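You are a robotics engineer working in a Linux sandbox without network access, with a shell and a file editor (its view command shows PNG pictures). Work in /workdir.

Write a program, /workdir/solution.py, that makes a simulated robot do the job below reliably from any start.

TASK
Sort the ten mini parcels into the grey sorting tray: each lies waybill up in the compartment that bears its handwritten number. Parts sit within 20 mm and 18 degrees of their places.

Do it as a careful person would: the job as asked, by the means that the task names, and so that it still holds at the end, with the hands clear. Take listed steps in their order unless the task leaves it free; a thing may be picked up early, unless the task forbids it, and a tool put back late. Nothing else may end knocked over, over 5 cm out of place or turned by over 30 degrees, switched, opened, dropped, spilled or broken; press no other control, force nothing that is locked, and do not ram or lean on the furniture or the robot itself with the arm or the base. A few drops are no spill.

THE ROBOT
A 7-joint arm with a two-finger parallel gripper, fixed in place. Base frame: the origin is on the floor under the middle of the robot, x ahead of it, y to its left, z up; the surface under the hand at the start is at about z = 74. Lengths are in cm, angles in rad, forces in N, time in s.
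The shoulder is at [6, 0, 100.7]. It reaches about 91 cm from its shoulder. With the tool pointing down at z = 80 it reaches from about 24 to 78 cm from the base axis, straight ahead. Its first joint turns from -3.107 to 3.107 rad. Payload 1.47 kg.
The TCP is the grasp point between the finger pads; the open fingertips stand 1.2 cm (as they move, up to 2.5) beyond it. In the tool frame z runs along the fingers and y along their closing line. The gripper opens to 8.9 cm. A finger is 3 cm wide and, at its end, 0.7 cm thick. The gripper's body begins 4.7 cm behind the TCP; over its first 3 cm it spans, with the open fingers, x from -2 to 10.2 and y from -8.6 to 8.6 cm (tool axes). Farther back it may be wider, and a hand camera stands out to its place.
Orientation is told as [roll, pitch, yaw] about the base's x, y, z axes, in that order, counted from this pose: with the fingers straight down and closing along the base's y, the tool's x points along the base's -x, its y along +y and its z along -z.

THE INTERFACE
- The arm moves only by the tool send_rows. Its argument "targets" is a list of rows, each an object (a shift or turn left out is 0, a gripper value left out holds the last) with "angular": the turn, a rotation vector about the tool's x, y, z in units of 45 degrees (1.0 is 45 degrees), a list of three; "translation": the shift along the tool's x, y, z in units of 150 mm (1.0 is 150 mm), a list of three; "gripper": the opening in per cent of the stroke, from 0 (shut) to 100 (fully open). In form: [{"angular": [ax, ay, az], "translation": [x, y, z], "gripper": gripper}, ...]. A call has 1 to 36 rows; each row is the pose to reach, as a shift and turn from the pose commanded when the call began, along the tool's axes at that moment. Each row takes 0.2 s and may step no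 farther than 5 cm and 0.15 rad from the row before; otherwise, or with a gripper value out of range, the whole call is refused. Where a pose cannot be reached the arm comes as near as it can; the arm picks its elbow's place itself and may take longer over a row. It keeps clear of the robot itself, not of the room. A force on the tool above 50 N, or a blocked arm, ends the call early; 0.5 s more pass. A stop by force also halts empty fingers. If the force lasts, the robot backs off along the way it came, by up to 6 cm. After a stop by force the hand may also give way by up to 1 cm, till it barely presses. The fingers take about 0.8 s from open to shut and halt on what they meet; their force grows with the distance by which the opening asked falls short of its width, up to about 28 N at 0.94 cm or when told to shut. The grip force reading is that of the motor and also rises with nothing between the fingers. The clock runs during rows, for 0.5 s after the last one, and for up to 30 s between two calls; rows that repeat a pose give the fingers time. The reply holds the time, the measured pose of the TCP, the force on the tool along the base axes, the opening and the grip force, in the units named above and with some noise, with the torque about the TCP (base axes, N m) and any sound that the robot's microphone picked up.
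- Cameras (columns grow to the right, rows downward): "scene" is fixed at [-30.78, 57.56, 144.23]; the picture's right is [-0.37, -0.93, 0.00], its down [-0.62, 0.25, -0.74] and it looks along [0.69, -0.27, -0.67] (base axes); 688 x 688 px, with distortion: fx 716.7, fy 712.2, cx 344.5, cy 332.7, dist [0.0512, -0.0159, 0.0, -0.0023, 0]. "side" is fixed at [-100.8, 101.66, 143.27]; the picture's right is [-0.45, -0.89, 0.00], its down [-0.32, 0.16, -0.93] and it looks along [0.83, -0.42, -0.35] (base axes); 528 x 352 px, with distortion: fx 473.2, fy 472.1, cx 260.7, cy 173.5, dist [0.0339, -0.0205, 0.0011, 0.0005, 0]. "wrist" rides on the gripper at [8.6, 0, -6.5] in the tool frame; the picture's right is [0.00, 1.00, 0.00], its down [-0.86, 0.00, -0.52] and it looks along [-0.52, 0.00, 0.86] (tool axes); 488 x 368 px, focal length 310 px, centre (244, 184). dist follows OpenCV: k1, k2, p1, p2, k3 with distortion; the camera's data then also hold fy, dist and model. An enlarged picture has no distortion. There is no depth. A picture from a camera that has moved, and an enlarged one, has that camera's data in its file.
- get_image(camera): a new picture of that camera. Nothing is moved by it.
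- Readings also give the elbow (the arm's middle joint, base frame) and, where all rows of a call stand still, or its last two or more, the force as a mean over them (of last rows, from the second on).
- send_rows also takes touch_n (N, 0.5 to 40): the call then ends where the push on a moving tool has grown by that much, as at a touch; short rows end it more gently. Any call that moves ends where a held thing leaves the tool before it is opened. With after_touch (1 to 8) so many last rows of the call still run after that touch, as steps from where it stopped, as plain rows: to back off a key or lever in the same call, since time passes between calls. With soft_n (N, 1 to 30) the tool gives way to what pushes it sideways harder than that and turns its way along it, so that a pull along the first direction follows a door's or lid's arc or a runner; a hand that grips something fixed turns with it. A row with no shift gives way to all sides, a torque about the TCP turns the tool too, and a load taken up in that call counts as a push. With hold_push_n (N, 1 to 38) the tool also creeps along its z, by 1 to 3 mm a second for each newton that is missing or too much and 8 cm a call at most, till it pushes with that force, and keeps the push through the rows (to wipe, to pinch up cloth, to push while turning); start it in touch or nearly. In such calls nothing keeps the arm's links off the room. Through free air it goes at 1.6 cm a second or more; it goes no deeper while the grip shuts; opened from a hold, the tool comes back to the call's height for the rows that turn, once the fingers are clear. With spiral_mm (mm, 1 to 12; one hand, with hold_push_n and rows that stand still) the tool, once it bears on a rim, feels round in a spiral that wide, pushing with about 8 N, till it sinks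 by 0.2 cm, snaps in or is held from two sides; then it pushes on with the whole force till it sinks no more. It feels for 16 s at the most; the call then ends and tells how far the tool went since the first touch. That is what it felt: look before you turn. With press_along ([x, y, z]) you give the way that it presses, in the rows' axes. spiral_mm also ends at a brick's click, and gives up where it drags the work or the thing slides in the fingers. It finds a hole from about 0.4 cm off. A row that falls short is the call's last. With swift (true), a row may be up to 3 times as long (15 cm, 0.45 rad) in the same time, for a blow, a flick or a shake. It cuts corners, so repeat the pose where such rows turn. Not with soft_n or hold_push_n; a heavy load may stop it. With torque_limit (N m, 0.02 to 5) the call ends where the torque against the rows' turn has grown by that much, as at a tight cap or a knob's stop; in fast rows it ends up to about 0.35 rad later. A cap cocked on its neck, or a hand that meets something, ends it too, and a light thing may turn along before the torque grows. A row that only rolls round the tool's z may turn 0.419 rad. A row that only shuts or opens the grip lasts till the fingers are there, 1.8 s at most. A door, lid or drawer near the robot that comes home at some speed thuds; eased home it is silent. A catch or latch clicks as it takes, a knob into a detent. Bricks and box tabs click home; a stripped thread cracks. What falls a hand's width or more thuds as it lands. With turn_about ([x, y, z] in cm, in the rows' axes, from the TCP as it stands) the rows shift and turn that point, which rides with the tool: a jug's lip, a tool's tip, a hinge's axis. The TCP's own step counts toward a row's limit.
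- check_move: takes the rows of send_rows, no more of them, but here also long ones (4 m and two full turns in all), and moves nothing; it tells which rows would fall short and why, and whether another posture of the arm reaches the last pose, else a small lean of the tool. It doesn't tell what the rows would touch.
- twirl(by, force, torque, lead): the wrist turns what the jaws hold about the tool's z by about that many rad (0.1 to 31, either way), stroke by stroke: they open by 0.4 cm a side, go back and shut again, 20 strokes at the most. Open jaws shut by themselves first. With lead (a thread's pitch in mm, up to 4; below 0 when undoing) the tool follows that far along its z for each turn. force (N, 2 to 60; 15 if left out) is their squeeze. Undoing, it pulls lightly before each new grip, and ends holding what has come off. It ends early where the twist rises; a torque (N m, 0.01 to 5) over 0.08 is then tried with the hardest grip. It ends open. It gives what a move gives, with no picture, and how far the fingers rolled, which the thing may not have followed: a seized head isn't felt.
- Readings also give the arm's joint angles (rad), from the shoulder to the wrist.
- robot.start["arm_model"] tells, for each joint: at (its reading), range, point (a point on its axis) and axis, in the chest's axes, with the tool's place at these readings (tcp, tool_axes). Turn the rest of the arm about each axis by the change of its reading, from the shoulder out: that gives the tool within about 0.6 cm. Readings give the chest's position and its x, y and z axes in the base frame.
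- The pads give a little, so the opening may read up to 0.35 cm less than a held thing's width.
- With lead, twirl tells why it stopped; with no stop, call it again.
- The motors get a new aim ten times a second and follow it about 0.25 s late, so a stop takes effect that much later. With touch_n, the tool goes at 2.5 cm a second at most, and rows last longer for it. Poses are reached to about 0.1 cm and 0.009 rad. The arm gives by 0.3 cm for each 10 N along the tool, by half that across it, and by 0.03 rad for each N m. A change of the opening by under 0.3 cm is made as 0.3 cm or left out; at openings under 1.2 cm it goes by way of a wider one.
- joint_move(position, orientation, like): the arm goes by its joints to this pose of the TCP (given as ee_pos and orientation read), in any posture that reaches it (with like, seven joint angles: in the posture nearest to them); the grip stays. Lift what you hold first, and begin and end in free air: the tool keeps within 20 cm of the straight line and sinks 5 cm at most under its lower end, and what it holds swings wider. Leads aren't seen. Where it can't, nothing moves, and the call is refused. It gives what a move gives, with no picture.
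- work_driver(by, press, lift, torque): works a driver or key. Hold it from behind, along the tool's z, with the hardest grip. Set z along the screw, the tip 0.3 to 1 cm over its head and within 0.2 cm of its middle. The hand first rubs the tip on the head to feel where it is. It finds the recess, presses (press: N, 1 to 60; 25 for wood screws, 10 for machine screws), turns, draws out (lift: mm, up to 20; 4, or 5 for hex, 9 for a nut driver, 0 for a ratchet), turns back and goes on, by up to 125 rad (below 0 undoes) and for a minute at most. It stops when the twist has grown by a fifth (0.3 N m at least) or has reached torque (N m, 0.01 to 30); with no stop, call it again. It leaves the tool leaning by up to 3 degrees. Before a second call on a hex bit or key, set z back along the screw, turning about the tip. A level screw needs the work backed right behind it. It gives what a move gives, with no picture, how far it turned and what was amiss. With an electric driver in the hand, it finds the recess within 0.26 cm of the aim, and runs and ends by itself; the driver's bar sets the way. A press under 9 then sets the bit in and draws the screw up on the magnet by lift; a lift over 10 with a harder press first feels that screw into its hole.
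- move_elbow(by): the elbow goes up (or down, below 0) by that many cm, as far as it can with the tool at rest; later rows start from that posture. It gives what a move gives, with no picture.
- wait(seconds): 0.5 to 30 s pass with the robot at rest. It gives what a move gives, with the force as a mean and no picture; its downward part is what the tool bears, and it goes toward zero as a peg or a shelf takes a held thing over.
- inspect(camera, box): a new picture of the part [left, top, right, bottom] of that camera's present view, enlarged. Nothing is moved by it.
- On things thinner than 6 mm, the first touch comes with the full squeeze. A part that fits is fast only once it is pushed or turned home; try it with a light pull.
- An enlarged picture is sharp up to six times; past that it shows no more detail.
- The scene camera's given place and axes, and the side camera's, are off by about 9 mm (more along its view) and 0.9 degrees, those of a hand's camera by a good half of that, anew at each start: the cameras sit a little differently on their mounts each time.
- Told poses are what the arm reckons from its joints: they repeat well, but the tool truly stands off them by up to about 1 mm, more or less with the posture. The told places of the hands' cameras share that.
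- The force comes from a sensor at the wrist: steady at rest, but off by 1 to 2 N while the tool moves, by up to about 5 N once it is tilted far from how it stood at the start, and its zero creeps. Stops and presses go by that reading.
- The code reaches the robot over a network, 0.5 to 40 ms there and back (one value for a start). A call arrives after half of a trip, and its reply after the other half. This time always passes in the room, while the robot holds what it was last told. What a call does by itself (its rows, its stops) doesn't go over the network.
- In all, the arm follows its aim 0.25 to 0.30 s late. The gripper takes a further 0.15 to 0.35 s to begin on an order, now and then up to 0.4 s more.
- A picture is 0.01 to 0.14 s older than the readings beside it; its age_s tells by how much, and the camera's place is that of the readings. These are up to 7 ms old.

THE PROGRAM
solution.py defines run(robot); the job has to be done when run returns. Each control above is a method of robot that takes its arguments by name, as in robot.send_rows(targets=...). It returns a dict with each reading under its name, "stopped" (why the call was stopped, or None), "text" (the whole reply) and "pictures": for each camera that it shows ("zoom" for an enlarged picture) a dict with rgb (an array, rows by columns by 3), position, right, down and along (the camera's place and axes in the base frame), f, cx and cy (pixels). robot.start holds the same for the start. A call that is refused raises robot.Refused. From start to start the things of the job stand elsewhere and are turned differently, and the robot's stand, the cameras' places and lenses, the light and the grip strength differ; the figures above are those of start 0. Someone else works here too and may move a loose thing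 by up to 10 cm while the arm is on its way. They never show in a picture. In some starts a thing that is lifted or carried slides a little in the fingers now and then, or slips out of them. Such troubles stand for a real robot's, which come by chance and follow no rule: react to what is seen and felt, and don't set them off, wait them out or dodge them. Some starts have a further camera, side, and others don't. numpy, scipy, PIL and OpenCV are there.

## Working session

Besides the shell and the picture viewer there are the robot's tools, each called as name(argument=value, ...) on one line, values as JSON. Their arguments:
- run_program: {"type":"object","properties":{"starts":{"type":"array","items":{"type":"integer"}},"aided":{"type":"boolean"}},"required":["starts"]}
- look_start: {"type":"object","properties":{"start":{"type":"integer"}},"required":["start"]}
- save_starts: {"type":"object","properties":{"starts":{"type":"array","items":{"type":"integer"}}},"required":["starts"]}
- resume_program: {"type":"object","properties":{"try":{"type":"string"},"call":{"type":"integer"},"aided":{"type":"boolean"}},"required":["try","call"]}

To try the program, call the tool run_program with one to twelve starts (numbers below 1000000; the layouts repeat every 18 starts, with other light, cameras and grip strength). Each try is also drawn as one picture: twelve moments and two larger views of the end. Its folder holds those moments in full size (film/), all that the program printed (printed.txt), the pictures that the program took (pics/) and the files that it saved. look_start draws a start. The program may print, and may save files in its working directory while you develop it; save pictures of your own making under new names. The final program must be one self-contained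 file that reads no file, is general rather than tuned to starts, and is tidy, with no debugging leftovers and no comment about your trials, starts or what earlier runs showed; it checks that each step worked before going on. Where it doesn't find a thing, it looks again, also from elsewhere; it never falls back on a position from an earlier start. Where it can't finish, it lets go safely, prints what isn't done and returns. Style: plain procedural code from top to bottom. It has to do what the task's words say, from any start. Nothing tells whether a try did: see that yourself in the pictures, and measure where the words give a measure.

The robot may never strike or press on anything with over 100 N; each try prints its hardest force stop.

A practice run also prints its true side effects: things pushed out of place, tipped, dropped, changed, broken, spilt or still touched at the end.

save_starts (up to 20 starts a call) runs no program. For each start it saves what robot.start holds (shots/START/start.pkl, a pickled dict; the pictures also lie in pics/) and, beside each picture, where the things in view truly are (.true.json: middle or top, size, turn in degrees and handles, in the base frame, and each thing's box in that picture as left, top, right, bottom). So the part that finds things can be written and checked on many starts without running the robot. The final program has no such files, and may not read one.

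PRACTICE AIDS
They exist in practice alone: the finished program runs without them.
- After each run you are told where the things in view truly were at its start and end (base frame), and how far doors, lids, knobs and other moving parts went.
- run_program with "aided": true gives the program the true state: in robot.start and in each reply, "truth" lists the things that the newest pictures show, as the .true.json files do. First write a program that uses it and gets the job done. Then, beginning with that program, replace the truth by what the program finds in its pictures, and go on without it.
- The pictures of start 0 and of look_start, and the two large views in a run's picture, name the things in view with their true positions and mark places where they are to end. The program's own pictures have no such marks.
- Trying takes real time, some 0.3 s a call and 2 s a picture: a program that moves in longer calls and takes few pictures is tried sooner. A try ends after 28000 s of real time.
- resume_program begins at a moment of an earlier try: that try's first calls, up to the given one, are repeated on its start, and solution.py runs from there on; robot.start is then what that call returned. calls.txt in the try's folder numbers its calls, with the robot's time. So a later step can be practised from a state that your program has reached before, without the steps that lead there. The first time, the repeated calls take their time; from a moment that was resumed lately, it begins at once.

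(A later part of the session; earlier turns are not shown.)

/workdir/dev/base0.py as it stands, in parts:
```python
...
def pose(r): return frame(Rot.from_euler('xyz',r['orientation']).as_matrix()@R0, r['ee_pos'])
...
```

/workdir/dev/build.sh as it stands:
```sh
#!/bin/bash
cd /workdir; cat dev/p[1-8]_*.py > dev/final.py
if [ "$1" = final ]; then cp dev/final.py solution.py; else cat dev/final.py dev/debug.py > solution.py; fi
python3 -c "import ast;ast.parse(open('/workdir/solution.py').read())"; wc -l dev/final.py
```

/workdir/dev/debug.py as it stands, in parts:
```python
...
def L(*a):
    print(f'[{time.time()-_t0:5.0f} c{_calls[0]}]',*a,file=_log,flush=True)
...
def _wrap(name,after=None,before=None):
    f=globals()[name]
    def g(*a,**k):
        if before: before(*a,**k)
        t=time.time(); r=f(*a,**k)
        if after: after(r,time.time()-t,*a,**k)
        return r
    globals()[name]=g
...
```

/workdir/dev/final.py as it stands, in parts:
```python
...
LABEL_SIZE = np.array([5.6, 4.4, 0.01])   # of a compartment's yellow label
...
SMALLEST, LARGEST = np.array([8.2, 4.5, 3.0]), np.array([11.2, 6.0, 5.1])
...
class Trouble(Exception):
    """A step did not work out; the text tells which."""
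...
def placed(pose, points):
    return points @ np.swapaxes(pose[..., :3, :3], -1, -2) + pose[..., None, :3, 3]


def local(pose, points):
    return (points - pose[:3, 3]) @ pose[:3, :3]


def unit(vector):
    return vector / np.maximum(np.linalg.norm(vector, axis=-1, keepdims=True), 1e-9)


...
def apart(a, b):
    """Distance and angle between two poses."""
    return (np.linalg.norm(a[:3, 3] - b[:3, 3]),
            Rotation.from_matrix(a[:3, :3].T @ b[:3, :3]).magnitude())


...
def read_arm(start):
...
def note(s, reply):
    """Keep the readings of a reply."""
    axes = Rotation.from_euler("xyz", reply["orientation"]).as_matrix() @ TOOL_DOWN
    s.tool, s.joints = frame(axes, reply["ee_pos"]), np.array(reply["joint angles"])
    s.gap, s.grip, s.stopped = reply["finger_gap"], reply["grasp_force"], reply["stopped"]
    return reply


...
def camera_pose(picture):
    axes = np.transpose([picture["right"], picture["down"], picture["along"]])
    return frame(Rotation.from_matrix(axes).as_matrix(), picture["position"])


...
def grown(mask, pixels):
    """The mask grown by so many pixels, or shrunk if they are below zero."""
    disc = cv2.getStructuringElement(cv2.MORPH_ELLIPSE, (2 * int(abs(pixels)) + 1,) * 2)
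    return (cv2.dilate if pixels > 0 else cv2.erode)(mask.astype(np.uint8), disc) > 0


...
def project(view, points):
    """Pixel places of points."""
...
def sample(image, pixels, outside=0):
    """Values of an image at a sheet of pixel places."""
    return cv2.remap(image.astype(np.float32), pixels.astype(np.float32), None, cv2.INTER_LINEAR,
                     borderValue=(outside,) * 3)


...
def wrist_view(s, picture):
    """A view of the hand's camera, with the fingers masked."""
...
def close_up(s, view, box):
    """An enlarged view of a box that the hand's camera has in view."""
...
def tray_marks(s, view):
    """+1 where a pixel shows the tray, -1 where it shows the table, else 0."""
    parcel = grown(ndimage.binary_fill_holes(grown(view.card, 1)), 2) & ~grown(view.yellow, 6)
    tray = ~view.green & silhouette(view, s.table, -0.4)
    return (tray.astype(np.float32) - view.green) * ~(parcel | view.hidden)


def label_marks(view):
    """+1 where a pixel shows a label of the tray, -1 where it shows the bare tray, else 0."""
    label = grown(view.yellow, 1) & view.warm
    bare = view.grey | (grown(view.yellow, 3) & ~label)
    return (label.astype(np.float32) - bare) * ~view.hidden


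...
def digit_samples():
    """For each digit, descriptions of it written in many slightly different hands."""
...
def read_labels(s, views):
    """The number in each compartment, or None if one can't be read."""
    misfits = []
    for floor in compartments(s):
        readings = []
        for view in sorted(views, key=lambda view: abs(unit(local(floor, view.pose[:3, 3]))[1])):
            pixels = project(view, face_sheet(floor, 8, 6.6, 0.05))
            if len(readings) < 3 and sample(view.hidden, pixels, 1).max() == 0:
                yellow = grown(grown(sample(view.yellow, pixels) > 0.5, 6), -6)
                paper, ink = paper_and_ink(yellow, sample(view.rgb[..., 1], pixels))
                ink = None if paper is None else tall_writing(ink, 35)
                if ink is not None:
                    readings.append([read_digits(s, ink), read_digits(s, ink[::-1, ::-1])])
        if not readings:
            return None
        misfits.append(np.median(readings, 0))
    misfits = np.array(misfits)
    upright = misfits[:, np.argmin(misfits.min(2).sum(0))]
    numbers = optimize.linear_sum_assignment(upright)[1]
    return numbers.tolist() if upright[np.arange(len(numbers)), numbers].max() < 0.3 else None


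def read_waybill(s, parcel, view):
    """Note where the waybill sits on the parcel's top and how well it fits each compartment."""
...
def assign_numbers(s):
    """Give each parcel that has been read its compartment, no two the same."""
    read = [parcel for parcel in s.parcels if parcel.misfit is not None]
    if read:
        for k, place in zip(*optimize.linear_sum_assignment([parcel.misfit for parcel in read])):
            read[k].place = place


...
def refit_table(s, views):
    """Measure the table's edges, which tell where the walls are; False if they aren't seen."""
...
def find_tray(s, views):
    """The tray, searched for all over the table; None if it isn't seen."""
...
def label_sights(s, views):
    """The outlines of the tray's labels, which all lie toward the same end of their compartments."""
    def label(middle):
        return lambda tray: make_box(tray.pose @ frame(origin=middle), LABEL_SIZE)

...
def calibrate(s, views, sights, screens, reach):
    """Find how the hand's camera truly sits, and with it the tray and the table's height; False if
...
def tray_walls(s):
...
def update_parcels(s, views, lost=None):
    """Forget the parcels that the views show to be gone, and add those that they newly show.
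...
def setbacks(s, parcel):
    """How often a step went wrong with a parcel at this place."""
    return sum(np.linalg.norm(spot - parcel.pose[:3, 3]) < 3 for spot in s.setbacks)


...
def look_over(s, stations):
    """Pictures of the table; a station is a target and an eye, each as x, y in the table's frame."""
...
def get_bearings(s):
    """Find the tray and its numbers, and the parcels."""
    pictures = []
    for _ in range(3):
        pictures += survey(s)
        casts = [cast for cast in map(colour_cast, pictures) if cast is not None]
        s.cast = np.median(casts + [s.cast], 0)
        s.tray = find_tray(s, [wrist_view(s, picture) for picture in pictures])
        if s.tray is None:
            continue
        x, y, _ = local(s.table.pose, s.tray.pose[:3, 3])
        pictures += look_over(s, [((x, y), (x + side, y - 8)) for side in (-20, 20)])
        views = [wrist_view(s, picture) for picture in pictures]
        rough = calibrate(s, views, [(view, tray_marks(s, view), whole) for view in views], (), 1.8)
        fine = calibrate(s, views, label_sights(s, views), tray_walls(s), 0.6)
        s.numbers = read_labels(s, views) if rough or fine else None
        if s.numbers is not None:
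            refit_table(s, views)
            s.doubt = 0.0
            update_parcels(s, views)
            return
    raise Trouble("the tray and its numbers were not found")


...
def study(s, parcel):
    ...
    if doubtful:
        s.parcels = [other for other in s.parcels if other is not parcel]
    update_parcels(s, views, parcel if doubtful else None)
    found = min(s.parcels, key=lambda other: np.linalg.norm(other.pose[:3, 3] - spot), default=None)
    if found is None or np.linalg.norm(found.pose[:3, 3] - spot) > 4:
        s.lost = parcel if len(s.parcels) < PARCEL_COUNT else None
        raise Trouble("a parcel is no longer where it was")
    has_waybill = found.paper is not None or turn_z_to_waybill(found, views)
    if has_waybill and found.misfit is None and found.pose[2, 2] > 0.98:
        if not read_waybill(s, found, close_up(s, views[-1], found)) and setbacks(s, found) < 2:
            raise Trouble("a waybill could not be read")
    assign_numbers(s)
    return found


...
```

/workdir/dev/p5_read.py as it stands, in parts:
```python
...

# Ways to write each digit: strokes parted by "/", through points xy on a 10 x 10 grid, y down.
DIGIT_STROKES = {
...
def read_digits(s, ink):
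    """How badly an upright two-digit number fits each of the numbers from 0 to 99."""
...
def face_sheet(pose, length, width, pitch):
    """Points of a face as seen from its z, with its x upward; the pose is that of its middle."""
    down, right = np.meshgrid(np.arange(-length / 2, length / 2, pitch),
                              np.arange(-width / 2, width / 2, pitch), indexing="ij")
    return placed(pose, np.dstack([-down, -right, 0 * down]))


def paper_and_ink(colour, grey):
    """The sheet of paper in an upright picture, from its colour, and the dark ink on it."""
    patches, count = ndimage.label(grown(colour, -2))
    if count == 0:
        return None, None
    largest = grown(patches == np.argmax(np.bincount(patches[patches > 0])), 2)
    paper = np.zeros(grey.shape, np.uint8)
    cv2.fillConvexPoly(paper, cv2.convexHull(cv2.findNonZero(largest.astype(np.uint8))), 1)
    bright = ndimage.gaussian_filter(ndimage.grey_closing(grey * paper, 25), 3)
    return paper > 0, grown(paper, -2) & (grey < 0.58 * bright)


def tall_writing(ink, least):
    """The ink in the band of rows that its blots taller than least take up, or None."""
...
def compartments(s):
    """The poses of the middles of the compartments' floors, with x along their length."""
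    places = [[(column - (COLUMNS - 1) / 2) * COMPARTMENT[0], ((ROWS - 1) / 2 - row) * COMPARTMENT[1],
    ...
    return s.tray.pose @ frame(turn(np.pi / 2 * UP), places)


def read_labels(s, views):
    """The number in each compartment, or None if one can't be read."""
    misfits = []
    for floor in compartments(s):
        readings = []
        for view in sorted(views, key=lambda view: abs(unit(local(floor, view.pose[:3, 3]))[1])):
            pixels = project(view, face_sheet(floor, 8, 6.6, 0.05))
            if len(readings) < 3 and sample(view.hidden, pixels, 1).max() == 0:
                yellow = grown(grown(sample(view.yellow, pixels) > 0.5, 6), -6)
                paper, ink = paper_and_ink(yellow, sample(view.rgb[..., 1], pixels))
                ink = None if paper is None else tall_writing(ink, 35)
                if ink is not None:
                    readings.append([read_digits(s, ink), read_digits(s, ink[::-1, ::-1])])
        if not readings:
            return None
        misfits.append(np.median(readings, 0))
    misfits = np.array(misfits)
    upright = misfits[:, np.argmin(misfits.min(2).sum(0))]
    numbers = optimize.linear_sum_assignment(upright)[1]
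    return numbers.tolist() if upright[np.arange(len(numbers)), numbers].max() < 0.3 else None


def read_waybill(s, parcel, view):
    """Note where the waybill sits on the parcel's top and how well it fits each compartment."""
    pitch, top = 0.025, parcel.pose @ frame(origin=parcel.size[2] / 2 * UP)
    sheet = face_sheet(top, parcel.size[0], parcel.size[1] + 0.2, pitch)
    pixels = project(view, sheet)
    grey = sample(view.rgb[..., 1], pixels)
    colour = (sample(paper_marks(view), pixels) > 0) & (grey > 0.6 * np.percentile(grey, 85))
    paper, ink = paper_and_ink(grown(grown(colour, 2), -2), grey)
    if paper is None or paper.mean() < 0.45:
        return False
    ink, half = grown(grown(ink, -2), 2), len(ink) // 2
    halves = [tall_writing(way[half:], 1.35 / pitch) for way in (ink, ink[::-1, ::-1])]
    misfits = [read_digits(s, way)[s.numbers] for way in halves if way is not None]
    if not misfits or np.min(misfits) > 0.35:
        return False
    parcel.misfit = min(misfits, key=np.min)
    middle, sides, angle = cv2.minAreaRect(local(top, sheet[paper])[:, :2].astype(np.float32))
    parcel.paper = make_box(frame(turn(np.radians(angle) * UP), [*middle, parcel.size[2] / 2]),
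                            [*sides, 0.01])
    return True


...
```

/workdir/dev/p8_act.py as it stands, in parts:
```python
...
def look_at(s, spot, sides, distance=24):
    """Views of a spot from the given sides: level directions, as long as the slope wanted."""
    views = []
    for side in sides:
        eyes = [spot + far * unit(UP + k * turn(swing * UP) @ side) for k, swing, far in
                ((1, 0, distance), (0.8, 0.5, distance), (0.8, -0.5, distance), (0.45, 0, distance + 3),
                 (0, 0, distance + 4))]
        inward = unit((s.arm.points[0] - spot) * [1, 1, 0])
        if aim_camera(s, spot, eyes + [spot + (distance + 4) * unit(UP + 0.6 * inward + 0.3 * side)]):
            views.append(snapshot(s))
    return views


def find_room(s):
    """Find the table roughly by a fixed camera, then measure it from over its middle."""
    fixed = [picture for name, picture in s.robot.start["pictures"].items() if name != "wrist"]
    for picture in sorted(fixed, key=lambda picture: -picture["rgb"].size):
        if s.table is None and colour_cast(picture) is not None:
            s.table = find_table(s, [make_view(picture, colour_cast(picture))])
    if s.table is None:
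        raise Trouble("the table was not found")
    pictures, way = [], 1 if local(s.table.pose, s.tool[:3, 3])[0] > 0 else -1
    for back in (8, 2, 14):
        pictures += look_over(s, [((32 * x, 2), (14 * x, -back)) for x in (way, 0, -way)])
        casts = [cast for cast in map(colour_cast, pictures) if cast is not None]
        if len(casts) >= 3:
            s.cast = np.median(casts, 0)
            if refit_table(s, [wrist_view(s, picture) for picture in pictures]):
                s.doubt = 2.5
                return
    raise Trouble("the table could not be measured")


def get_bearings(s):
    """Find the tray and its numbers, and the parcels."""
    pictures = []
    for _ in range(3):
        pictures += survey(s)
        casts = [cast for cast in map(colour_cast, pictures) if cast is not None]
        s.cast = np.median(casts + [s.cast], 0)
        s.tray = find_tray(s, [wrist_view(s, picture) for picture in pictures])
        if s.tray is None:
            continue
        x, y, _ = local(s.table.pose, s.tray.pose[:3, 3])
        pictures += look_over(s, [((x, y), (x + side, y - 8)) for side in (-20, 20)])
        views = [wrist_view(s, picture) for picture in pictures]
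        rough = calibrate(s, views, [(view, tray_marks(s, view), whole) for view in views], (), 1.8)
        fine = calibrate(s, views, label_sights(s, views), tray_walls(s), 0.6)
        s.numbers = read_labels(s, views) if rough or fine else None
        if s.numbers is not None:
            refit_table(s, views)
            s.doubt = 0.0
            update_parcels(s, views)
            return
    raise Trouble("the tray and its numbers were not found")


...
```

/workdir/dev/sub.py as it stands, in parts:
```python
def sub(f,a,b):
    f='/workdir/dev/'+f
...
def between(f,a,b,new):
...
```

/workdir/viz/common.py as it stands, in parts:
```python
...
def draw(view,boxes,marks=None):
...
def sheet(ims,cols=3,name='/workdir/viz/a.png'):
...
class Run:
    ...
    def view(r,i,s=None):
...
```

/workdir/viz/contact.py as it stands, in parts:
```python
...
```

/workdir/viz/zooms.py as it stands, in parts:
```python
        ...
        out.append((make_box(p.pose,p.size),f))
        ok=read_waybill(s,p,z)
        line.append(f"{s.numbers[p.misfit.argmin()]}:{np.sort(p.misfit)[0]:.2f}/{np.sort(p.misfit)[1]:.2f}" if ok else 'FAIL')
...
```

```bash
cd /workdir && cat > viz/wb.py <<'EOF'
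exec(open('/workdir/viz/common.py').read())
DIG=digit_samples()
def pic(f): return dict(json.load(open(f[:-3]+'json')),rgb=cv2.imread(f)[...,::-1].copy())
ims=[]; res={}
for f in sorted(glob.glob('/workdir/viz/zs/*.pkl')):
    s,out,fs=pickle.load(open(f,'rb')); s.digits=DIG; s.numbers=[16,21,27,35,52,58,63,70,76,85]
    for p,z in out:
        v=wrist_view(s,pic(z)); p.misfit=None
        if not read_waybill(s,p,v):
            print(f[-15:],z[-12:],p.size); ims.append(cv2.resize(draw(v,[p]),(400,300)))
        else: res.setdefault(s.numbers[p.misfit.argmin()],[]).append(np.sort(p.misfit)[:2])
for n,r in sorted(res.items()): r=np.array(r); print(n,len(r),'worst',r[:,0].max().round(3),'least margin',np.diff(r).min().round(3))
if ims: sheet(ims,3)
EOF
python3 viz/wb.py
```

```text
022_start23.pkl 168_zoom.png [10.19  6.83  5.33]
025_start28.pkl 111_zoom.png [12.38  5.83  4.4 ]
026_start24.pkl 137_zoom.png [11.2   6.58  4.56]
026_start33.pkl 216_zoom.png [11.54  6.77  4.95]
026_start34.pkl 187_zoom.png [11.79  6.75  4.87]
16 36 worst 0.086 least margin 0.221
21 31 worst 0.104 least margin 0.221
27 34 worst 0.072 least margin 0.091
35 31 worst 0.149 least margin 0.06
52 37 worst 0.127 least margin 0.096
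58 33 worst 0.128 least margin 0.119
63 33 worst 0.1 least margin 0.166
70 35 worst 0.068 least margin 0.081
76 36 worst 0.068 least margin 0.109
85 35 worst 0.128 least margin 0.078
```

View /workdir/viz/a.png

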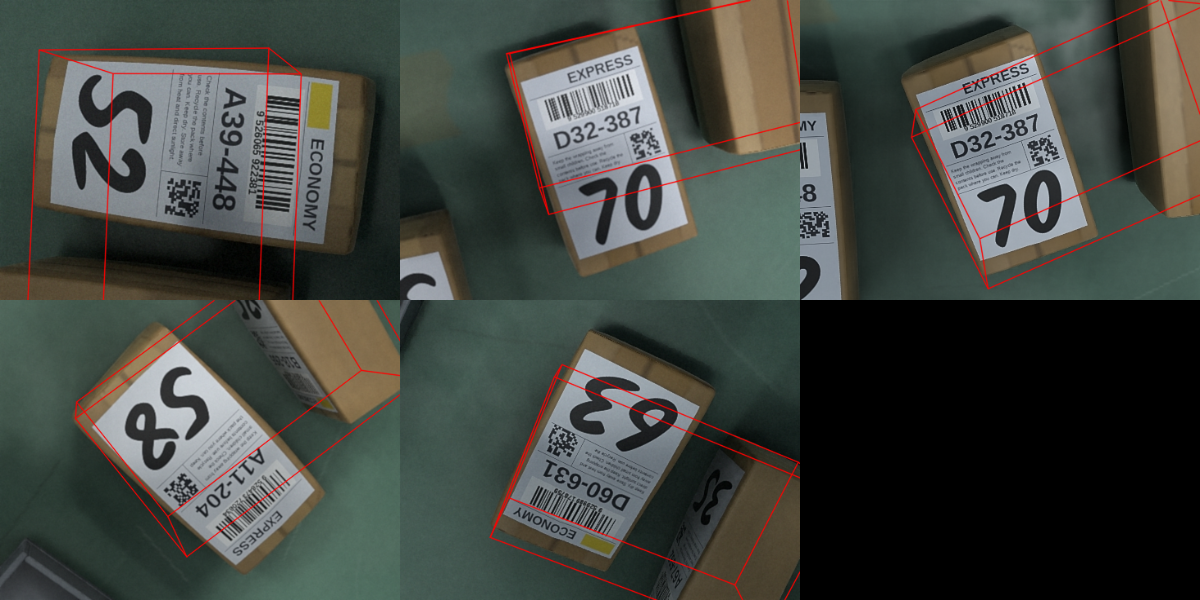

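```bash
cd /workdir && python3 - <<'EOF'
exec(open('/workdir/dev/sub.py').read())
f='p5_read.py'
sub(f,'''# Ways to write each digit:''','''LEGIBLE_PRINT, LEGIBLE_HAND = 0.15, 0.23  # the worst misfits at which writing counts as a number

# Ways to write each digit:''')
sub(f,'''    """The sheet of paper in an upright picture, from its colour, and the dark ink on it."""
    patches, count = ndimage.label(grown(colour, -2))
    if count == 0:
        return None, None
    largest = grown(patches == np.argmax(np.bincount(patches[patches > 0])), 2)
    paper = np.zeros(grey.shape, np.uint8)
    cv2.fillConvexPoly(paper, cv2.convexHull(cv2.findNonZero(largest.astype(np.uint8))), 1)
''','''    """The sheet of paper in an upright picture, from its colour, and the dark ink on it.

    The ink may part the colour into several patches."""
    patches, _ = ndimage.label(grown(colour, -2))
    areas = np.bincount(patches[patches > 0], minlength=1)
    paper = grown(areas[patches] > 0.1 * areas.max(), 2).astype(np.uint8)
    if paper.any():
        cv2.fillConvexPoly(paper, cv2.convexHull(cv2.findNonZero(paper)), 1)
''')
between(f,'def read_labels(s, views):','def read_waybill(','''def read_label(s, floor, view):
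    """The misfits of a compartment's label, either way up; None unless all of it is seen."""
    pitch = 0.05
    pixels = project(view, face_sheet(floor, 8, 6.6, pitch))
    if sample(view.hidden, pixels, 1).max() > 0:
        return None
    yellow = grown(grown(sample(label_marks(view), pixels) > 0, 6), -6)
    paper, ink = paper_and_ink(yellow, sample(view.rgb[..., 1], pixels))
    ink = tall_writing(ink, 1.75 / pitch)
    if ink is None or paper.sum() * pitch ** 2 < 0.92 * LABEL_SIZE[0] * LABEL_SIZE[1]:
        return None
    return [read_digits(s, ink), read_digits(s, ink[::-1, ::-1])]


def read_labels(s, views):
    """The number in each compartment, or None if one can't be read clearly."""
    misfits = []
    for floor in compartments(s):
        ranked = sorted(views, key=lambda view: abs(unit(local(floor, view.pose[:3, 3]))[1]))
        readings = filter(None, (read_label(s, floor, view) for view in ranked))
        readings = list(itertools.islice(readings, 3))
        if not readings:
            return None
        misfits.append(np.median(readings, 0))
    misfits = np.array(misfits)
    upright = misfits[:, np.argmin(misfits.min(2).sum(0))]
    places, numbers = optimize.linear_sum_assignment(upright)
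    return numbers.tolist() if upright[places, numbers].max() < LEGIBLE_PRINT else None


''')
EOF
cat dev/sub.py; grep -n "def read_waybill" -B3 -A22 dev/p5_read.py
```

```text
def sub(f,a,b):
    f='/workdir/dev/'+f
    t=open(f).read(); assert t.count(a)==1,(f,a,t.count(a)); open(f,'w').write(t.replace(a,b))
def between(f,a,b,new):
    f='/workdir/dev/'+f
    t=open(f).read(); assert t.count(a)==1,(f,a); i=t.index(a); j=t.index(b,i) if b else len(t); open(f,'w').write(t[:i]+new+t[j:])
150-    return numbers.tolist() if upright[places, numbers].max() < LEGIBLE_PRINT else None
151-
152-
153:def read_waybill(s, parcel, view):
154-    """Note where the waybill sits on the parcel's top and how well it fits each compartment."""
155-    pitch, top = 0.025, parcel.pose @ frame(origin=parcel.size[2] / 2 * UP)
156-    sheet = face_sheet(top, parcel.size[0], parcel.size[1] + 0.2, pitch)
157-    pixels = project(view, sheet)
158-    grey = sample(view.rgb[..., 1], pixels)
159-    colour = (sample(paper_marks(view), pixels) > 0) & (grey > 0.6 * np.percentile(grey, 85))
160-    paper, ink = paper_and_ink(grown(grown(colour, 2), -2), grey)
161-    if paper is None or paper.mean() < 0.45:
162-        return False
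163-    ink, half = grown(grown(ink, -2), 2), len(ink) // 2
164-    halves = [tall_writing(way[half:], 1.35 / pitch) for way in (ink, ink[::-1, ::-1])]
165-    misfits = [read_digits(s, way)[s.numbers] for way in halves if way is not None]
166-    if not misfits or np.min(misfits) > 0.35:
167-        return False
168-    parcel.misfit = min(misfits, key=np.min)
169-    middle, sides, angle = cv2.minAreaRect(local(top, sheet[paper])[:, :2].astype(np.float32))
170-    parcel.paper = make_box(frame(turn(np.radians(angle) * UP), [*middle, parcel.size[2] / 2]),
171-                            [*sides, 0.01])
172-    return True
173-
174-
175-def assign_numbers(s):
```

```bash
cd /workdir && python3 - <<'EOF'
exec(open('/workdir/dev/sub.py').read())
f='p5_read.py'
sub(f,'''    """Note where the waybill sits on the parcel's top and how well it fits each compartment."""''','''    """If it can be read, note where a parcel's waybill sits and how well it fits each compartment."""''')
sub(f,'''    if paper is None or paper.mean() < 0.45:
        return False
''','')
sub(f,'''    if not misfits or np.min(misfits) > 0.35:
        return False
''','''    if paper.mean() < 0.45 or not misfits or np.min(misfits) > LEGIBLE_HAND:
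        return
''')
sub(f,'''                            [*sides, 0.01])
    return True
''','''                            [*sides, 0.01])
''')
between(f,'def assign_numbers(s):',None,'''def assign_numbers(s):
    """Give each parcel that has been read its compartment, no two the same. One that is left with
    a number that doesn't suit it has to be read anew."""
    read = [parcel for parcel in s.parcels if parcel.misfit is not None]
    if read:
        for k, place in zip(*optimize.linear_sum_assignment([parcel.misfit for parcel in read])):
            read[k].place = place
            if read[k].misfit[place] > LEGIBLE_HAND:
                read[k].misfit = read[k].place = None


''')
sub('p8_act.py','''    if has_waybill and found.misfit is None and found.pose[2, 2] > 0.98:
        if not read_waybill(s, found, close_up(s, views[-1], found)) and setbacks(s, found) < 2:
            raise Trouble("a waybill could not be read")
    assign_numbers(s)
''','''    readable = has_waybill and found.pose[2, 2] > 0.98
    if readable and found.misfit is None:
        read_waybill(s, found, close_up(s, views[-1], found))
    assign_numbers(s)
    if readable and found.place is None and setbacks(s, found) < 2:
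        raise Trouble("a waybill could not be read")
''')
EOF
cat dev/p[1-8]_*.py > dev/final.py
sed -i 's/if not read_waybill(s,p,v):/read_waybill(s,p,v)\n        if p.misfit is None:/' viz/wb.py
sed -i 's/ok=read_waybill(s,p,z)/read_waybill(s,p,z); ok=p.misfit is not None/' viz/zooms.py
cat > viz/lab2.py <<'EOF'
exec(open('/workdir/viz/common.py').read())
DIG=digit_samples()
def pic(f): return dict(json.load(open(f[:-3]+'json')),rgb=cv2.imread(f)[...,::-1].copy())
T=[16,21,27,35,52,58,63,70,76,85]; ims=[]
for f in sorted(glob.glob('/workdir/viz/zs/*.pkl')):
    s,out,fs=pickle.load(open(f,'rb')); s.digits=DIG; s.doubt=2.5
    views=[wrist_view(s,pic(g)) for g in fs]
    n=read_labels(s,views); t=T if n==T else T[::-1]
    cnt=[];worst=0;bad=0
    for floor,true in zip(compartments(s),t):
        rs=[(read_label(s,floor,v),v) for v in views]; rs=[(np.min(r,0),v) for r,v in rs if r]
        cnt.append(len(rs))
        for r,v in rs:
            worst=max(worst,r[true]); bad+=r.argmin()!=true
            if r.argmin()!=true or r[true]>0.1: ims.append(sample(v.rgb,project(v,face_sheet(floor,8,6.6,0.05)))[...,::-1].astype('u1'))
    print(f[-15:],n==t,cnt,'worst single %.2f'%worst,'wrong singles',bad)
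if ims: sheet(ims[:60],12)
EOF
(python3 viz/wb.py > /tmp/wb.txt &) ; python3 viz/lab2.py; cat /tmp/wb.txt
```

```text
022_start18.pkl True [5, 6, 6, 7, 6, 6, 6, 6, 6, 6] worst single 0.24 wrong singles 3
022_start19.pkl True [4, 6, 7, 6, 5, 5, 6, 7, 6, 5] worst single 0.19 wrong singles 2
022_start20.pkl True [4, 5, 5, 5, 4, 6, 7, 7, 6, 3] worst single 0.25 wrong singles 2
022_start21.pkl True [5, 6, 6, 4, 3, 5, 6, 5, 4, 5] worst single 0.18 wrong singles 3
022_start22.pkl True [2, 6, 6, 6, 4, 6, 5, 6, 6, 5] worst single 0.24 wrong singles 0
022_start23.pkl True [4, 6, 5, 6, 6, 4, 5, 5, 6, 6] worst single 0.27 wrong singles 2
024_start20.pkl True [4, 5, 5, 5, 3, 6, 7, 7, 6, 3] worst single 0.26 wrong singles 0
024_start38.pkl True [4, 6, 7, 7, 6, 3, 5, 5, 4, 3] worst single 0.17 wrong singles 1
024_start56.pkl True [3, 4, 5, 4, 3, 6, 7, 7, 6, 5] worst single 0.19 wrong singles 0
024_start74.pkl True [3, 4, 5, 4, 2, 6, 7, 7, 6, 4] worst single 0.21 wrong singles 0
025_start27.pkl True [3, 5, 7, 6, 5, 6, 5, 5, 7, 5] worst single 0.24 wrong singles 2
025_start28.pkl True [4, 6, 6, 7, 5, 5, 5, 6, 5, 5] worst single 0.17 wrong singles 0
025_start92.pkl True [2, 4, 5, 5, 3, 6, 7, 6, 6, 5] worst single 0.18 wrong singles 1
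026_start24.pkl True [5, 6, 6, 5, 3, 5, 6, 5, 5, 5] worst single 0.25 wrong singles 2
026_start25.pkl True [3, 5, 6, 6, 4, 5, 6, 7, 5, 5] worst single 0.19 wrong singles 1
026_start26.pkl True [3, 5, 6, 6, 4, 5, 5, 6, 7, 5] worst single 0.27 wrong singles 3
026_start29.pkl True [3, 6, 6, 6, 4, 5, 6, 6, 6, 5] worst single 0.14 wrong singles 1
026_start30.pkl True [4, 6, 6, 6, 4, 5, 5, 6, 5, 5] worst single 0.21 wrong singles 1
026_start31.pkl True [3, 6, 6, 5, 3, 5, 5, 6, 5, 4] worst single 0.19 wrong singles 1
026_start32.pkl True [2, 5, 6, 6, 5, 5, 5, 6, 6, 5] worst single 0.13 wrong singles 0
026_start33.pkl True [5, 5, 7, 7, 6, 5, 5, 7, 5, 5] worst single 0.14 wrong singles 2
026_start34.pkl True [3, 6, 7, 7, 5, 4, 5, 6, 5, 5] worst single 0.21 wrong singles 2
026_start35.pkl True [3, 6, 6, 6, 4, 4, 5, 6, 5, 5] worst single 0.26 wrong singles 2
026_start36.pkl True [5, 6, 7, 6, 4, 5, 5, 6, 5, 5] worst single 0.17 wrong singles 1
026_start37.pkl True [3, 6, 7, 5, 3, 5, 6, 6, 6, 5] worst single 0.22 wrong singles 1
27_start110.pkl True [3, 4, 5, 4, 2, 6, 6, 6, 5, 4] worst single 0.23 wrong singles 0
027_start39.pkl True [5, 6, 7, 7, 5, 4, 6, 7, 6, 6] worst single 0.15 wrong singles 1
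027_start40.pkl True [3, 6, 6, 6, 4, 5, 5, 6, 6, 5] worst single 0.24 wrong singles 2
027_start41.pkl True [5, 4, 7, 6, 6, 7, 5, 7, 6, 5] worst single 0.21 wrong singles 5
027_start45.pkl True [4, 6, 6, 5, 2, 5, 6, 6, 5, 6] worst single 0.18 wrong singles 1
027_start46.pkl True [5, 6, 6, 7, 5, 4, 5, 6, 5, 5] worst single 0.21 wrong singles 3
022_start23.pkl 168_zoom.png [10.19  6.83  5.33]
025_start28.pkl 111_zoom.png [12.38  5.83  4.4 ]
026_start24.pkl 137_zoom.png [11.2   6.58  4.56]
026_start33.pkl 216_zoom.png [11.54  6.77  4.95]
026_start34.pkl 187_zoom.png [11.79  6.75  4.87]
16 36 worst 0.086 least margin 0.221
21 31 worst 0.104 least margin 0.221
27 34 worst 0.072 least margin 0.091
35 31 worst 0.149 least margin 0.06
52 37 worst 0.127 least margin 0.096
58 33 worst 0.128 least margin 0.119
63 33 worst 0.1 least margin 0.166
70 35 worst 0.068 least margin 0.081
76 36 worst 0.068 least margin 0.109
85 35 worst 0.128 least margin 0.078
```

View /workdir/viz/a.png

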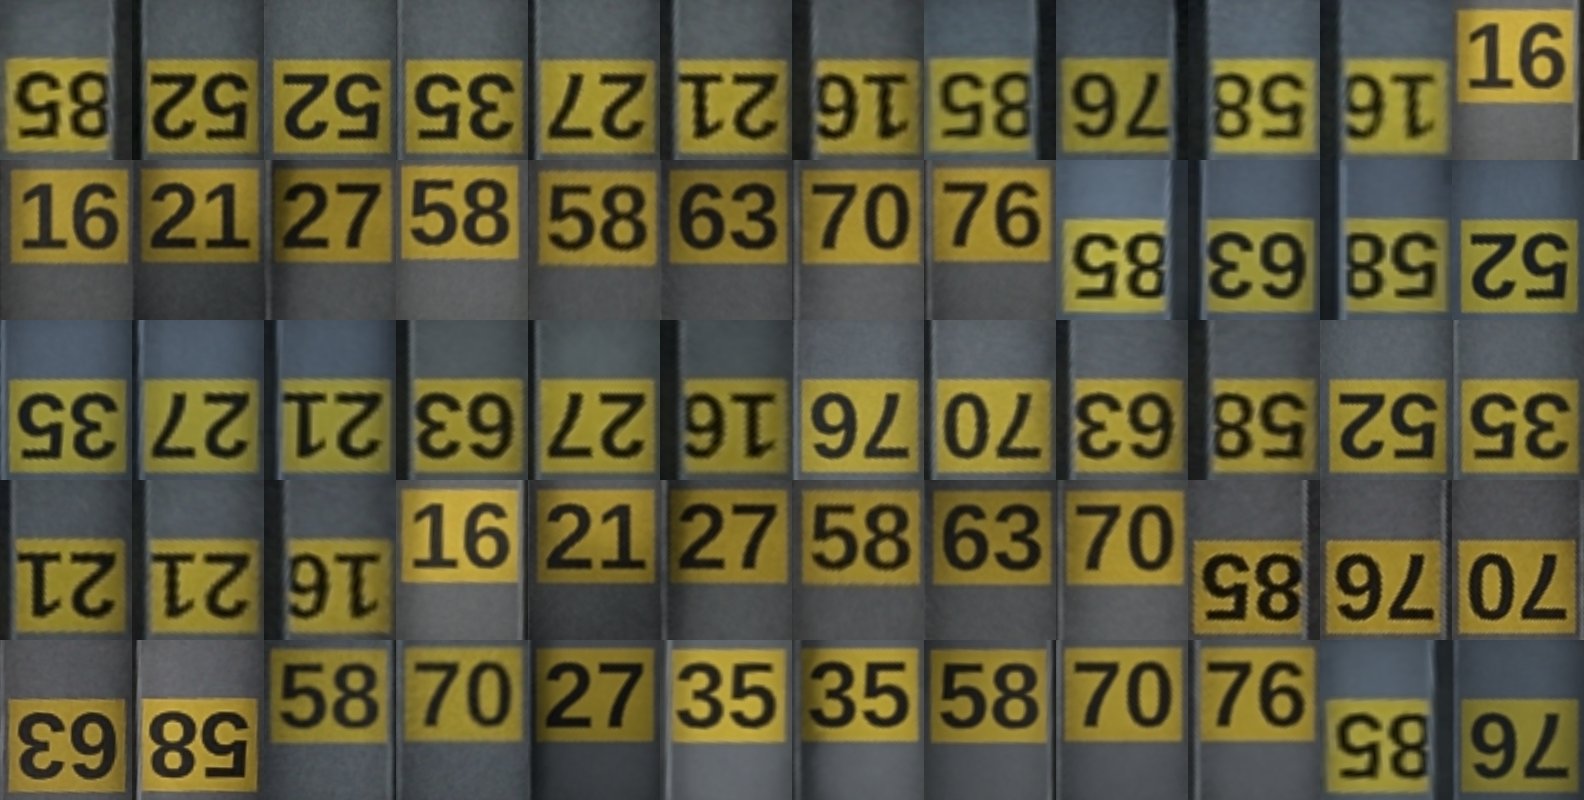

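```bash
cd /workdir && cat > viz/lab3.py <<'EOF'
exec(open('/workdir/viz/common.py').read())
DIG=digit_samples()
def pic(f): return dict(json.load(open(f[:-3]+'json')),rgb=cv2.imread(f)[...,::-1].copy())
T=[16,21,27,35,52,58,63,70,76,85]; R={}
for f in sorted(glob.glob('/workdir/viz/zs/*.pkl')):
    s,out,fs=pickle.load(open(f,'rb')); s.digits=DIG; s.doubt=2.5
    views=[wrist_view(s,pic(g)) for g in fs]; t=T if s.numbers[0]==16 else T[::-1]
    for v in views:
      lm=label_marks(v)
      for floor,true in zip(compartments(s),t):
        px=project(v,face_sheet(floor,8,6.6,0.05))
        if sample(v.hidden,px,1).max()>0: continue
        e=local(floor,v.pose[:3,3]); g=sample(v.rgb[...,1],px)
        for name,col,er in (('yellow',sample(v.yellow,px)>0.5,2),('marks4',sample(lm,px)>0,4),('marks6',sample(lm,px)>0,6)):
            paper,ink=paper_and_ink(grown(grown(col,6),-6),g); ink=tall_writing(ink&grown(paper,-er),35)
            if ink is None: continue
            r=read_digits(s,ink if t is T else ink[::-1,::-1])
            R.setdefault(name,[]).append((paper.sum()*.0025/5.6/4.4,abs(e[1])/e[2],r[true],r.argmin()!=true,r.min(),hash((f,true))%10**9))
pickle.dump(R,open('/tmp/R.pkl','wb'))
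for n,r in R.items():
    r=np.array(r)
    for lo,hi in ((0,.3),(.3,.5),(.5,.7),(.7,9)):
        k=(r[:,1]>=lo)&(r[:,1]<hi)
        print(n,lo,hi,k.sum(),'area',np.percentile(r[k,0],[0,1,50,100]),'misfit',np.percentile(r[k,2],[50,90,99,100]),'wrong',int(r[k,3].sum()),'best wrong',r[k&(r[:,3]>0),4].min(initial=9).round(3), 'least per label', np.unique(r[r[:,1]<hi,5],return_counts=True)[1].min())
EOF
python3 viz/lab3.py
```

```text
yellow 0 0.3 820 area [0.94 0.95 0.99 1.05] misfit [0.04 0.05 0.06 0.12] wrong 0 best wrong 9.0 least per label 1
yellow 0.3 0.5 378 area [0.96 0.96 1.   1.04] misfit [0.04 0.05 0.06 0.11] wrong 0 best wrong 9.0 least per label 1
yellow 0.5 0.7 206 area [0.9  0.91 0.96 1.02] misfit [0.04 0.05 0.06 0.18] wrong 0 best wrong 9.0 least per label 1
yellow 0.7 9 221 area [0.78 0.78 0.88 0.96] misfit [0.07 0.16 0.18 0.19] wrong 17 best wrong 0.11 least per label 2
marks4 0 0.3 820 area [1.01 1.04 1.08 1.19] misfit [0.04 0.05 0.16 0.21] wrong 4 best wrong 0.115 least per label 1
marks4 0.3 0.5 378 area [1.04 1.05 1.09 1.19] misfit [0.04 0.05 0.2  0.25] wrong 12 best wrong 0.129 least per label 1
marks4 0.5 0.7 206 area [1.01 1.02 1.07 1.13] misfit [0.05 0.13 0.2  0.25] wrong 3 best wrong 0.159 least per label 1
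marks4 0.7 9 221 area [0.92 0.92 1.   1.11] misfit [0.07 0.18 0.27 0.29] wrong 26 best wrong 0.108 least per label 2
marks6 0 0.3 820 area [1.01 1.04 1.08 1.19] misfit [0.04 0.05 0.16 0.19] wrong 4 best wrong 0.115 least per label 1
marks6 0.3 0.5 378 area [1.04 1.05 1.09 1.19] misfit [0.04 0.05 0.19 0.24] wrong 11 best wrong 0.125 least per label 1
marks6 0.5 0.7 206 area [1.01 1.02 1.07 1.13] misfit [0.05 0.12 0.2  0.25] wrong 1 best wrong 0.162 least per label 1
marks6 0.7 9 221 area [0.92 0.92 1.   1.11] misfit [0.08 0.18 0.29 0.31] wrong 25 best wrong 0.111 least per label 2
```

```bash
cd /workdir && python3 - <<'EOF'
exec(open('/workdir/dev/sub.py').read())
sub('p5_read.py','sample(label_marks(view), pixels) > 0, 6)','sample(view.yellow, pixels) > 0.5, 6)')
sub('p8_act.py','''        pictures += look_over(s, [((x, y), (x + side, y - 8)) for side in (-20, 20)])
''','''        pictures += look_over(s, [((x, y), eye) for eye in ((x - 20, y - 8), (x, y), (x + 20, y - 8))])
''')
EOF
cat dev/p[1-8]_*.py > dev/final.py
cat > viz/aug.py <<'EOF'
exec(open('/workdir/viz/common.py').read())
cv2.setNumThreads(1)
DIG=digit_samples()
st=pickle.load(open('/workdir/shots/0/start.pkl','rb'))
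T=[16,21,27,35,52,58,63,70,76,85]
seed=int(sys.argv[1]); rng=np.random.default_rng(seed)
def pic(f):
    im=cv2.imread(f)[...,::-1].astype(np.float32)*gain
    im=cv2.GaussianBlur(im,(0,0),blur) if blur>0 else im-blur*(im-cv2.GaussianBlur(im,(0,0),1))
    return dict(json.load(open(f[:-3]+'json')),rgb=np.clip(im+np.random.default_rng(0).normal(0,grain,im.shape),0,255).astype('u1'))
for f in sorted(glob.glob('/workdir/viz/zs/*.pkl')):
    s0,out,fs=pickle.load(open(f,'rb'))
    gain=np.exp(rng.uniform(-.25,.25)+rng.uniform(-.05,.05,3)); blur=rng.uniform(-.8,.9); grain=rng.uniform(0,3)
    if len(sys.argv)>2 and sys.argv[2] not in f: continue
    n=len(fs)+3; d=os.path.dirname(fs[0]); fs=sorted([g for g in glob.glob(d+'/*.png') if not os.path.basename(g).startswith('000')],key=lambda g:int(os.path.basename(g).split('_')[0]))[:n]
    s=Record(arm=read_arm(st),tray=None,parcels=[],correction=np.eye(4),floor=74.,gap=8.9,doubt=2.5,digits=DIG)
    note(s,st); s.mount=np.linalg.inv(s.tool)@camera_pose(st['pictures']['wrist'])
    P=[pic(g) for g in fs]
    s.cast=np.median([c for c in map(colour_cast,P[3:14]) if c is not None],0)
    refit_table(s,[wrist_view(s,p) for p in P[:3]])
    s.tray=find_tray(s,[wrist_view(s,p) for p in P[3:14]])
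    if s.tray is None: print(f[-15:],'NO TRAY',s.cast); continue
    views=[wrist_view(s,p) for p in P[3:]]
    a=calibrate(s,views,[(v,tray_marks(s,v),whole) for v in views],(),1.8)
    b=calibrate(s,views,label_sights(s,views),tray_walls(s),0.6)
    s.numbers=read_labels(s,views); refit_table(s,views); s.doubt=0
    ok=s.numbers in (T,T[::-1]); lab='ok' if ok else s.numbers
    update_parcels(s,views); sz=np.array([p.size for p in s.parcels])
    odd=int(((sz>LARGEST+0.2)|(sz<SMALLEST-0.2)).any(1).sum())
    s.numbers=T; w=[]
    for p,z in out:
        if p.size[1]>6.3 or p.size[0]>12: continue
        p.misfit=None; read_waybill(s,p,wrist_view(s,pic(z))); w.append(None if p.misfit is None else T[p.misfit.argmin()])
    print(f[-15:-4],s.cast,'b%.1f g%.1f'%(blur,grain),int(a),int(b),'tray %.2f'%apart(s.tray.pose,s0.tray.pose)[0],'table %.1f'%np.abs(s.table.size-s0.table.size).max(),lab,len(s.parcels),'odd',odd,'unread',w.count(None),'nums',len(set(w)-{None}),flush=True)
EOF
export OMP_NUM_THREADS=1 OPENBLAS_NUM_THREADS=1; python3 viz/aug.py 1 > /tmp/a1.txt 2>&1 & python3 viz/aug.py 2 > /tmp/a2.txt 2>&1; wait; cat /tmp/a1.txt /tmp/a2.txt | grep -c "1 1 .* ok 10 odd 0 unread 0 nums 10"; cat /tmp/a1.txt /tmp/a2.txt | grep -v "1 1 .* ok 10 odd 0 unread 0 nums 10"; cat /tmp/a[12].txt | grep -o "tray [0-9.]*" | sort | tail -3;  cat /tmp/a[12].txt | grep -o "table [0-9.]*" | sort | tail -3
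```

```text
47
022_start23 [-0.06  0.05  4.32] b0.2 g2.8 1 1 tray 0.01 table 0.0 ok 10 odd 1 unread 0 nums 10
024_start74 [-0.05  0.02  4.3 ] b0.7 g1.4 1 1 tray 0.01 table 0.0 None 10 odd 1 unread 0 nums 10
025_start28 [-0.    0.07  4.53] b-0.5 g1.4 1 1 tray 0.01 table 0.0 ok 10 odd 0 unread 0 nums 9
026_start24 [0.01 0.01 4.75] b0.5 g0.6 1 1 tray 0.00 table 0.0 ok 10 odd 0 unread 0 nums 9
026_start33 [ 0.02 -0.01  4.71] b-0.0 g1.1 1 1 tray 0.01 table 0.0 ok 10 odd 0 unread 0 nums 9
026_start34 [-0.02  0.05  4.11] b-0.3 g1.7 1 1 tray 0.01 table 0.0 ok 10 odd 0 unread 0 nums 9
027_start41 [ 0.02 -0.02  4.02] b0.3 g1.1 1 1 tray 0.00 table 0.0 ok 10 odd 1 unread 0 nums 10
022_start23 [0.01 0.05 4.18] b0.3 g1.2 1 1 tray 0.01 table 0.0 ok 10 odd 1 unread 0 nums 10
024_start56 [-0.07  0.01  4.17] b0.7 g2.5 1 1 tray 0.01 table 0.0 None 10 odd 0 unread 0 nums 10
024_start74 [0.05 0.03 4.37] b-0.1 g0.6 1 1 tray 0.00 table 0.0 None 10 odd 1 unread 0 nums 10
025_start28 [0.01 0.06 4.44] b0.1 g2.8 1 1 tray 0.00 table 0.0 ok 10 odd 0 unread 0 nums 9
026_start24 [0.03 0.07 4.61] b0.8 g2.4 1 1 tray 0.02 table 0.0 ok 10 odd 0 unread 0 nums 9
026_start33 [-0.02  0.    4.45] b-0.0 g2.4 1 1 tray 0.00 table 0.0 ok 10 odd 0 unread 0 nums 9
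026_start34 [-0.04  0.01  4.51] b0.9 g1.8 1 1 tray 0.01 table 0.1 ok 10 odd 0 unread 0 nums 9
027_start41 [-0.01  0.03  4.34] b-0.3 g2.0 1 1 tray 0.01 table 0.0 ok 10 odd 1 unread 0 nums 10
tray 0.03
tray 0.03
tray 0.03
table 0.1
table 0.1
table 0.1
```

```bash
cd /workdir && python3 - <<'EOF'
t=open('viz/aug.py').read()
t=t.replace("    s.numbers=read_labels(s,views);","""    cols=[]
    for floor in compartments(s):
        col=[]
        for view in sorted(views, key=lambda view: abs(unit(local(floor, view.pose[:3, 3]))[1])):
            pixels = project(view, face_sheet(floor, 8, 6.6, 0.05))
            if len(col) < 6 and sample(view.hidden, pixels, 1).max() == 0:
                yellow = grown(grown(sample(view.yellow, pixels) > 0.5, 6), -6)
                paper, ink = paper_and_ink(yellow, sample(view.rgb[..., 1], pixels)); r=read_label(s,floor,view)
                im=sample(view.rgb,pixels)[...,::-1].astype('u1').copy(); m=np.dstack([paper*100+ink*155]*3).astype('u1')
                cv2.putText(m,f'{paper.sum()*.0025/5.6/4.4:.2f} '+(f'{np.min(r,0).argmin()}:{np.min(r):.2f}' if r else ''),(0,150),0,0.42,(0,255,255),1)
                col+=[im,m]
        while len(col)<6: col.append(np.zeros((160,132,3),'u1'))
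        cols.append(np.vstack(col))
    cv2.imwrite('/workdir/viz/a.png',np.hstack(cols))
    s.numbers=read_labels(s,views);""").replace("    s.numbers=T; w=[]","    print(sz); s.numbers=T; w=[]")
open('viz/aug2.py','w').write(t)
EOF
python3 viz/aug2.py 2 024_start74
```

```text
[[ 9.93  5.38  3.82]
 [ 8.9   5.41  4.92]
 [10.15  5.38  4.09]
 [10.51  5.07  4.6 ]
 [ 9.5   5.24  4.71]
 [ 9.35  5.47  3.35]
 [ 8.76  5.21  4.23]
 [11.61  6.01  4.06]
 [ 9.9   5.02  4.  ]
 [11.31  4.72  3.58]]
024_start74 [0.05 0.03 4.37] b-0.1 g0.6 1 1 tray 0.00 table 0.0 None 10 odd 1 unread 0 nums 10
```

View /workdir/viz/a.png

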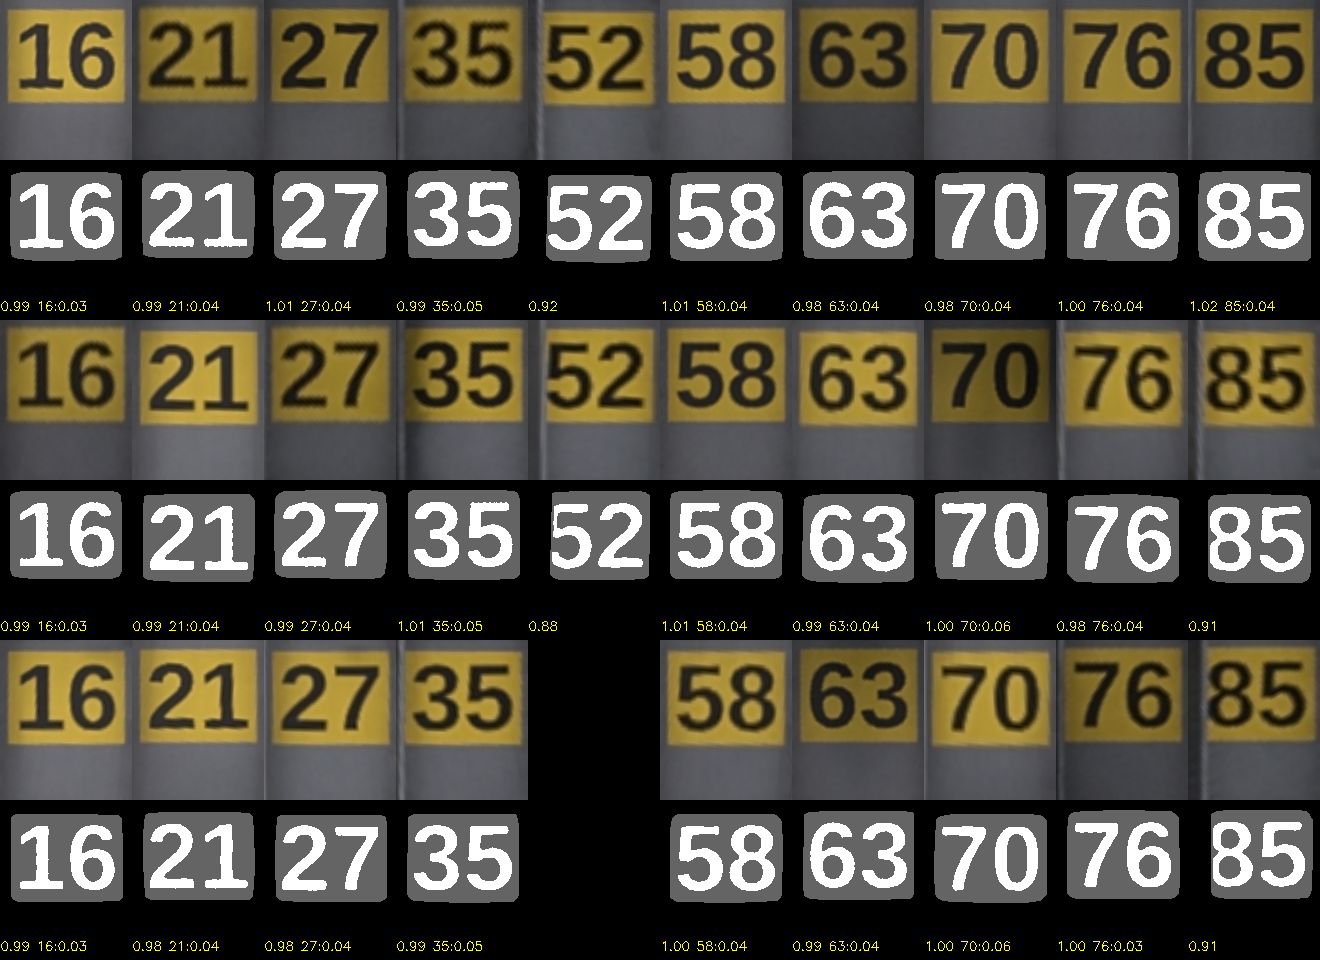

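```bash
cd /workdir && python3 - <<'EOF'
exec(open('/workdir/dev/sub.py').read())
f='p8_act.py'
sub(f,'''        pictures += look_over(s, [((x, y), eye) for eye in ((x - 20, y - 8), (x, y), (x + 20, y - 8))])
''','''        pictures += look_over(s, [((x, y), (x + side, y - 8)) for side in (-20, 20)])
''')
sub(f,'''        s.numbers = read_labels(s, views) if rough or fine else None
        if s.numbers is not None:
            refit_table(s, views)
            s.doubt = 0.0
            update_parcels(s, views)
            return
''','''        if (rough or fine) and refit_table(s, views):
            s.doubt = 0.0
            update_parcels(s, views)
            s.numbers = read_labels(s, views + look_into_tray(s))
        if s.numbers is not None:
            return
''')
sub(f,'''def find_room(s):''','''def look_into_tray(s):
    """Close views of the tray from above."""
    spots = placed(s.tray.pose, np.array([[x, 0, 3] for x in (-11, 0, 11)]))
    return [view for spot in spots for view in look_at(s, spot, [-0.2 * s.table.pose[:3, 1]], 22)]


def find_room(s):''')
sub(f,'''    views = []
    for x in (-11, 0, 11):
        spot = placed(s.tray.pose, np.array([[x, 0, 3]]))[0]
        views += look_at(s, spot, [-0.2 * s.table.pose[:3, 1]], 22)
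''','''    views = look_into_tray(s)
''')
open('/workdir/dev/debug.py','a').write('''_rl=[]
_wrap('read_label',lambda r,t,s,floor,v:_rl.append('-' if r is None else f"{np.min(r,0).argmin()}:{np.min(r)*100:.0f}"))
_wrap('read_labels',lambda r,t,s,v:(L('LABELS',r,*_rl),_rl.clear()))
''')
EOF
dev/build.sh; python3 viz/contact.py 027_start25 105-140 260
```

```text
2035 dev/final.pyTraceback (most recent call last):
  File "/workdir/viz/contact.py", line 2, in <module>
    d=glob.glob(f'/workdir/runs/{sys.argv[1]}')[0]
      ~~~~~~~~~~~~~~~~~~~~~~~~~~~~~~~~~~~~~~~~~^^^
IndexError: list index out of range
```

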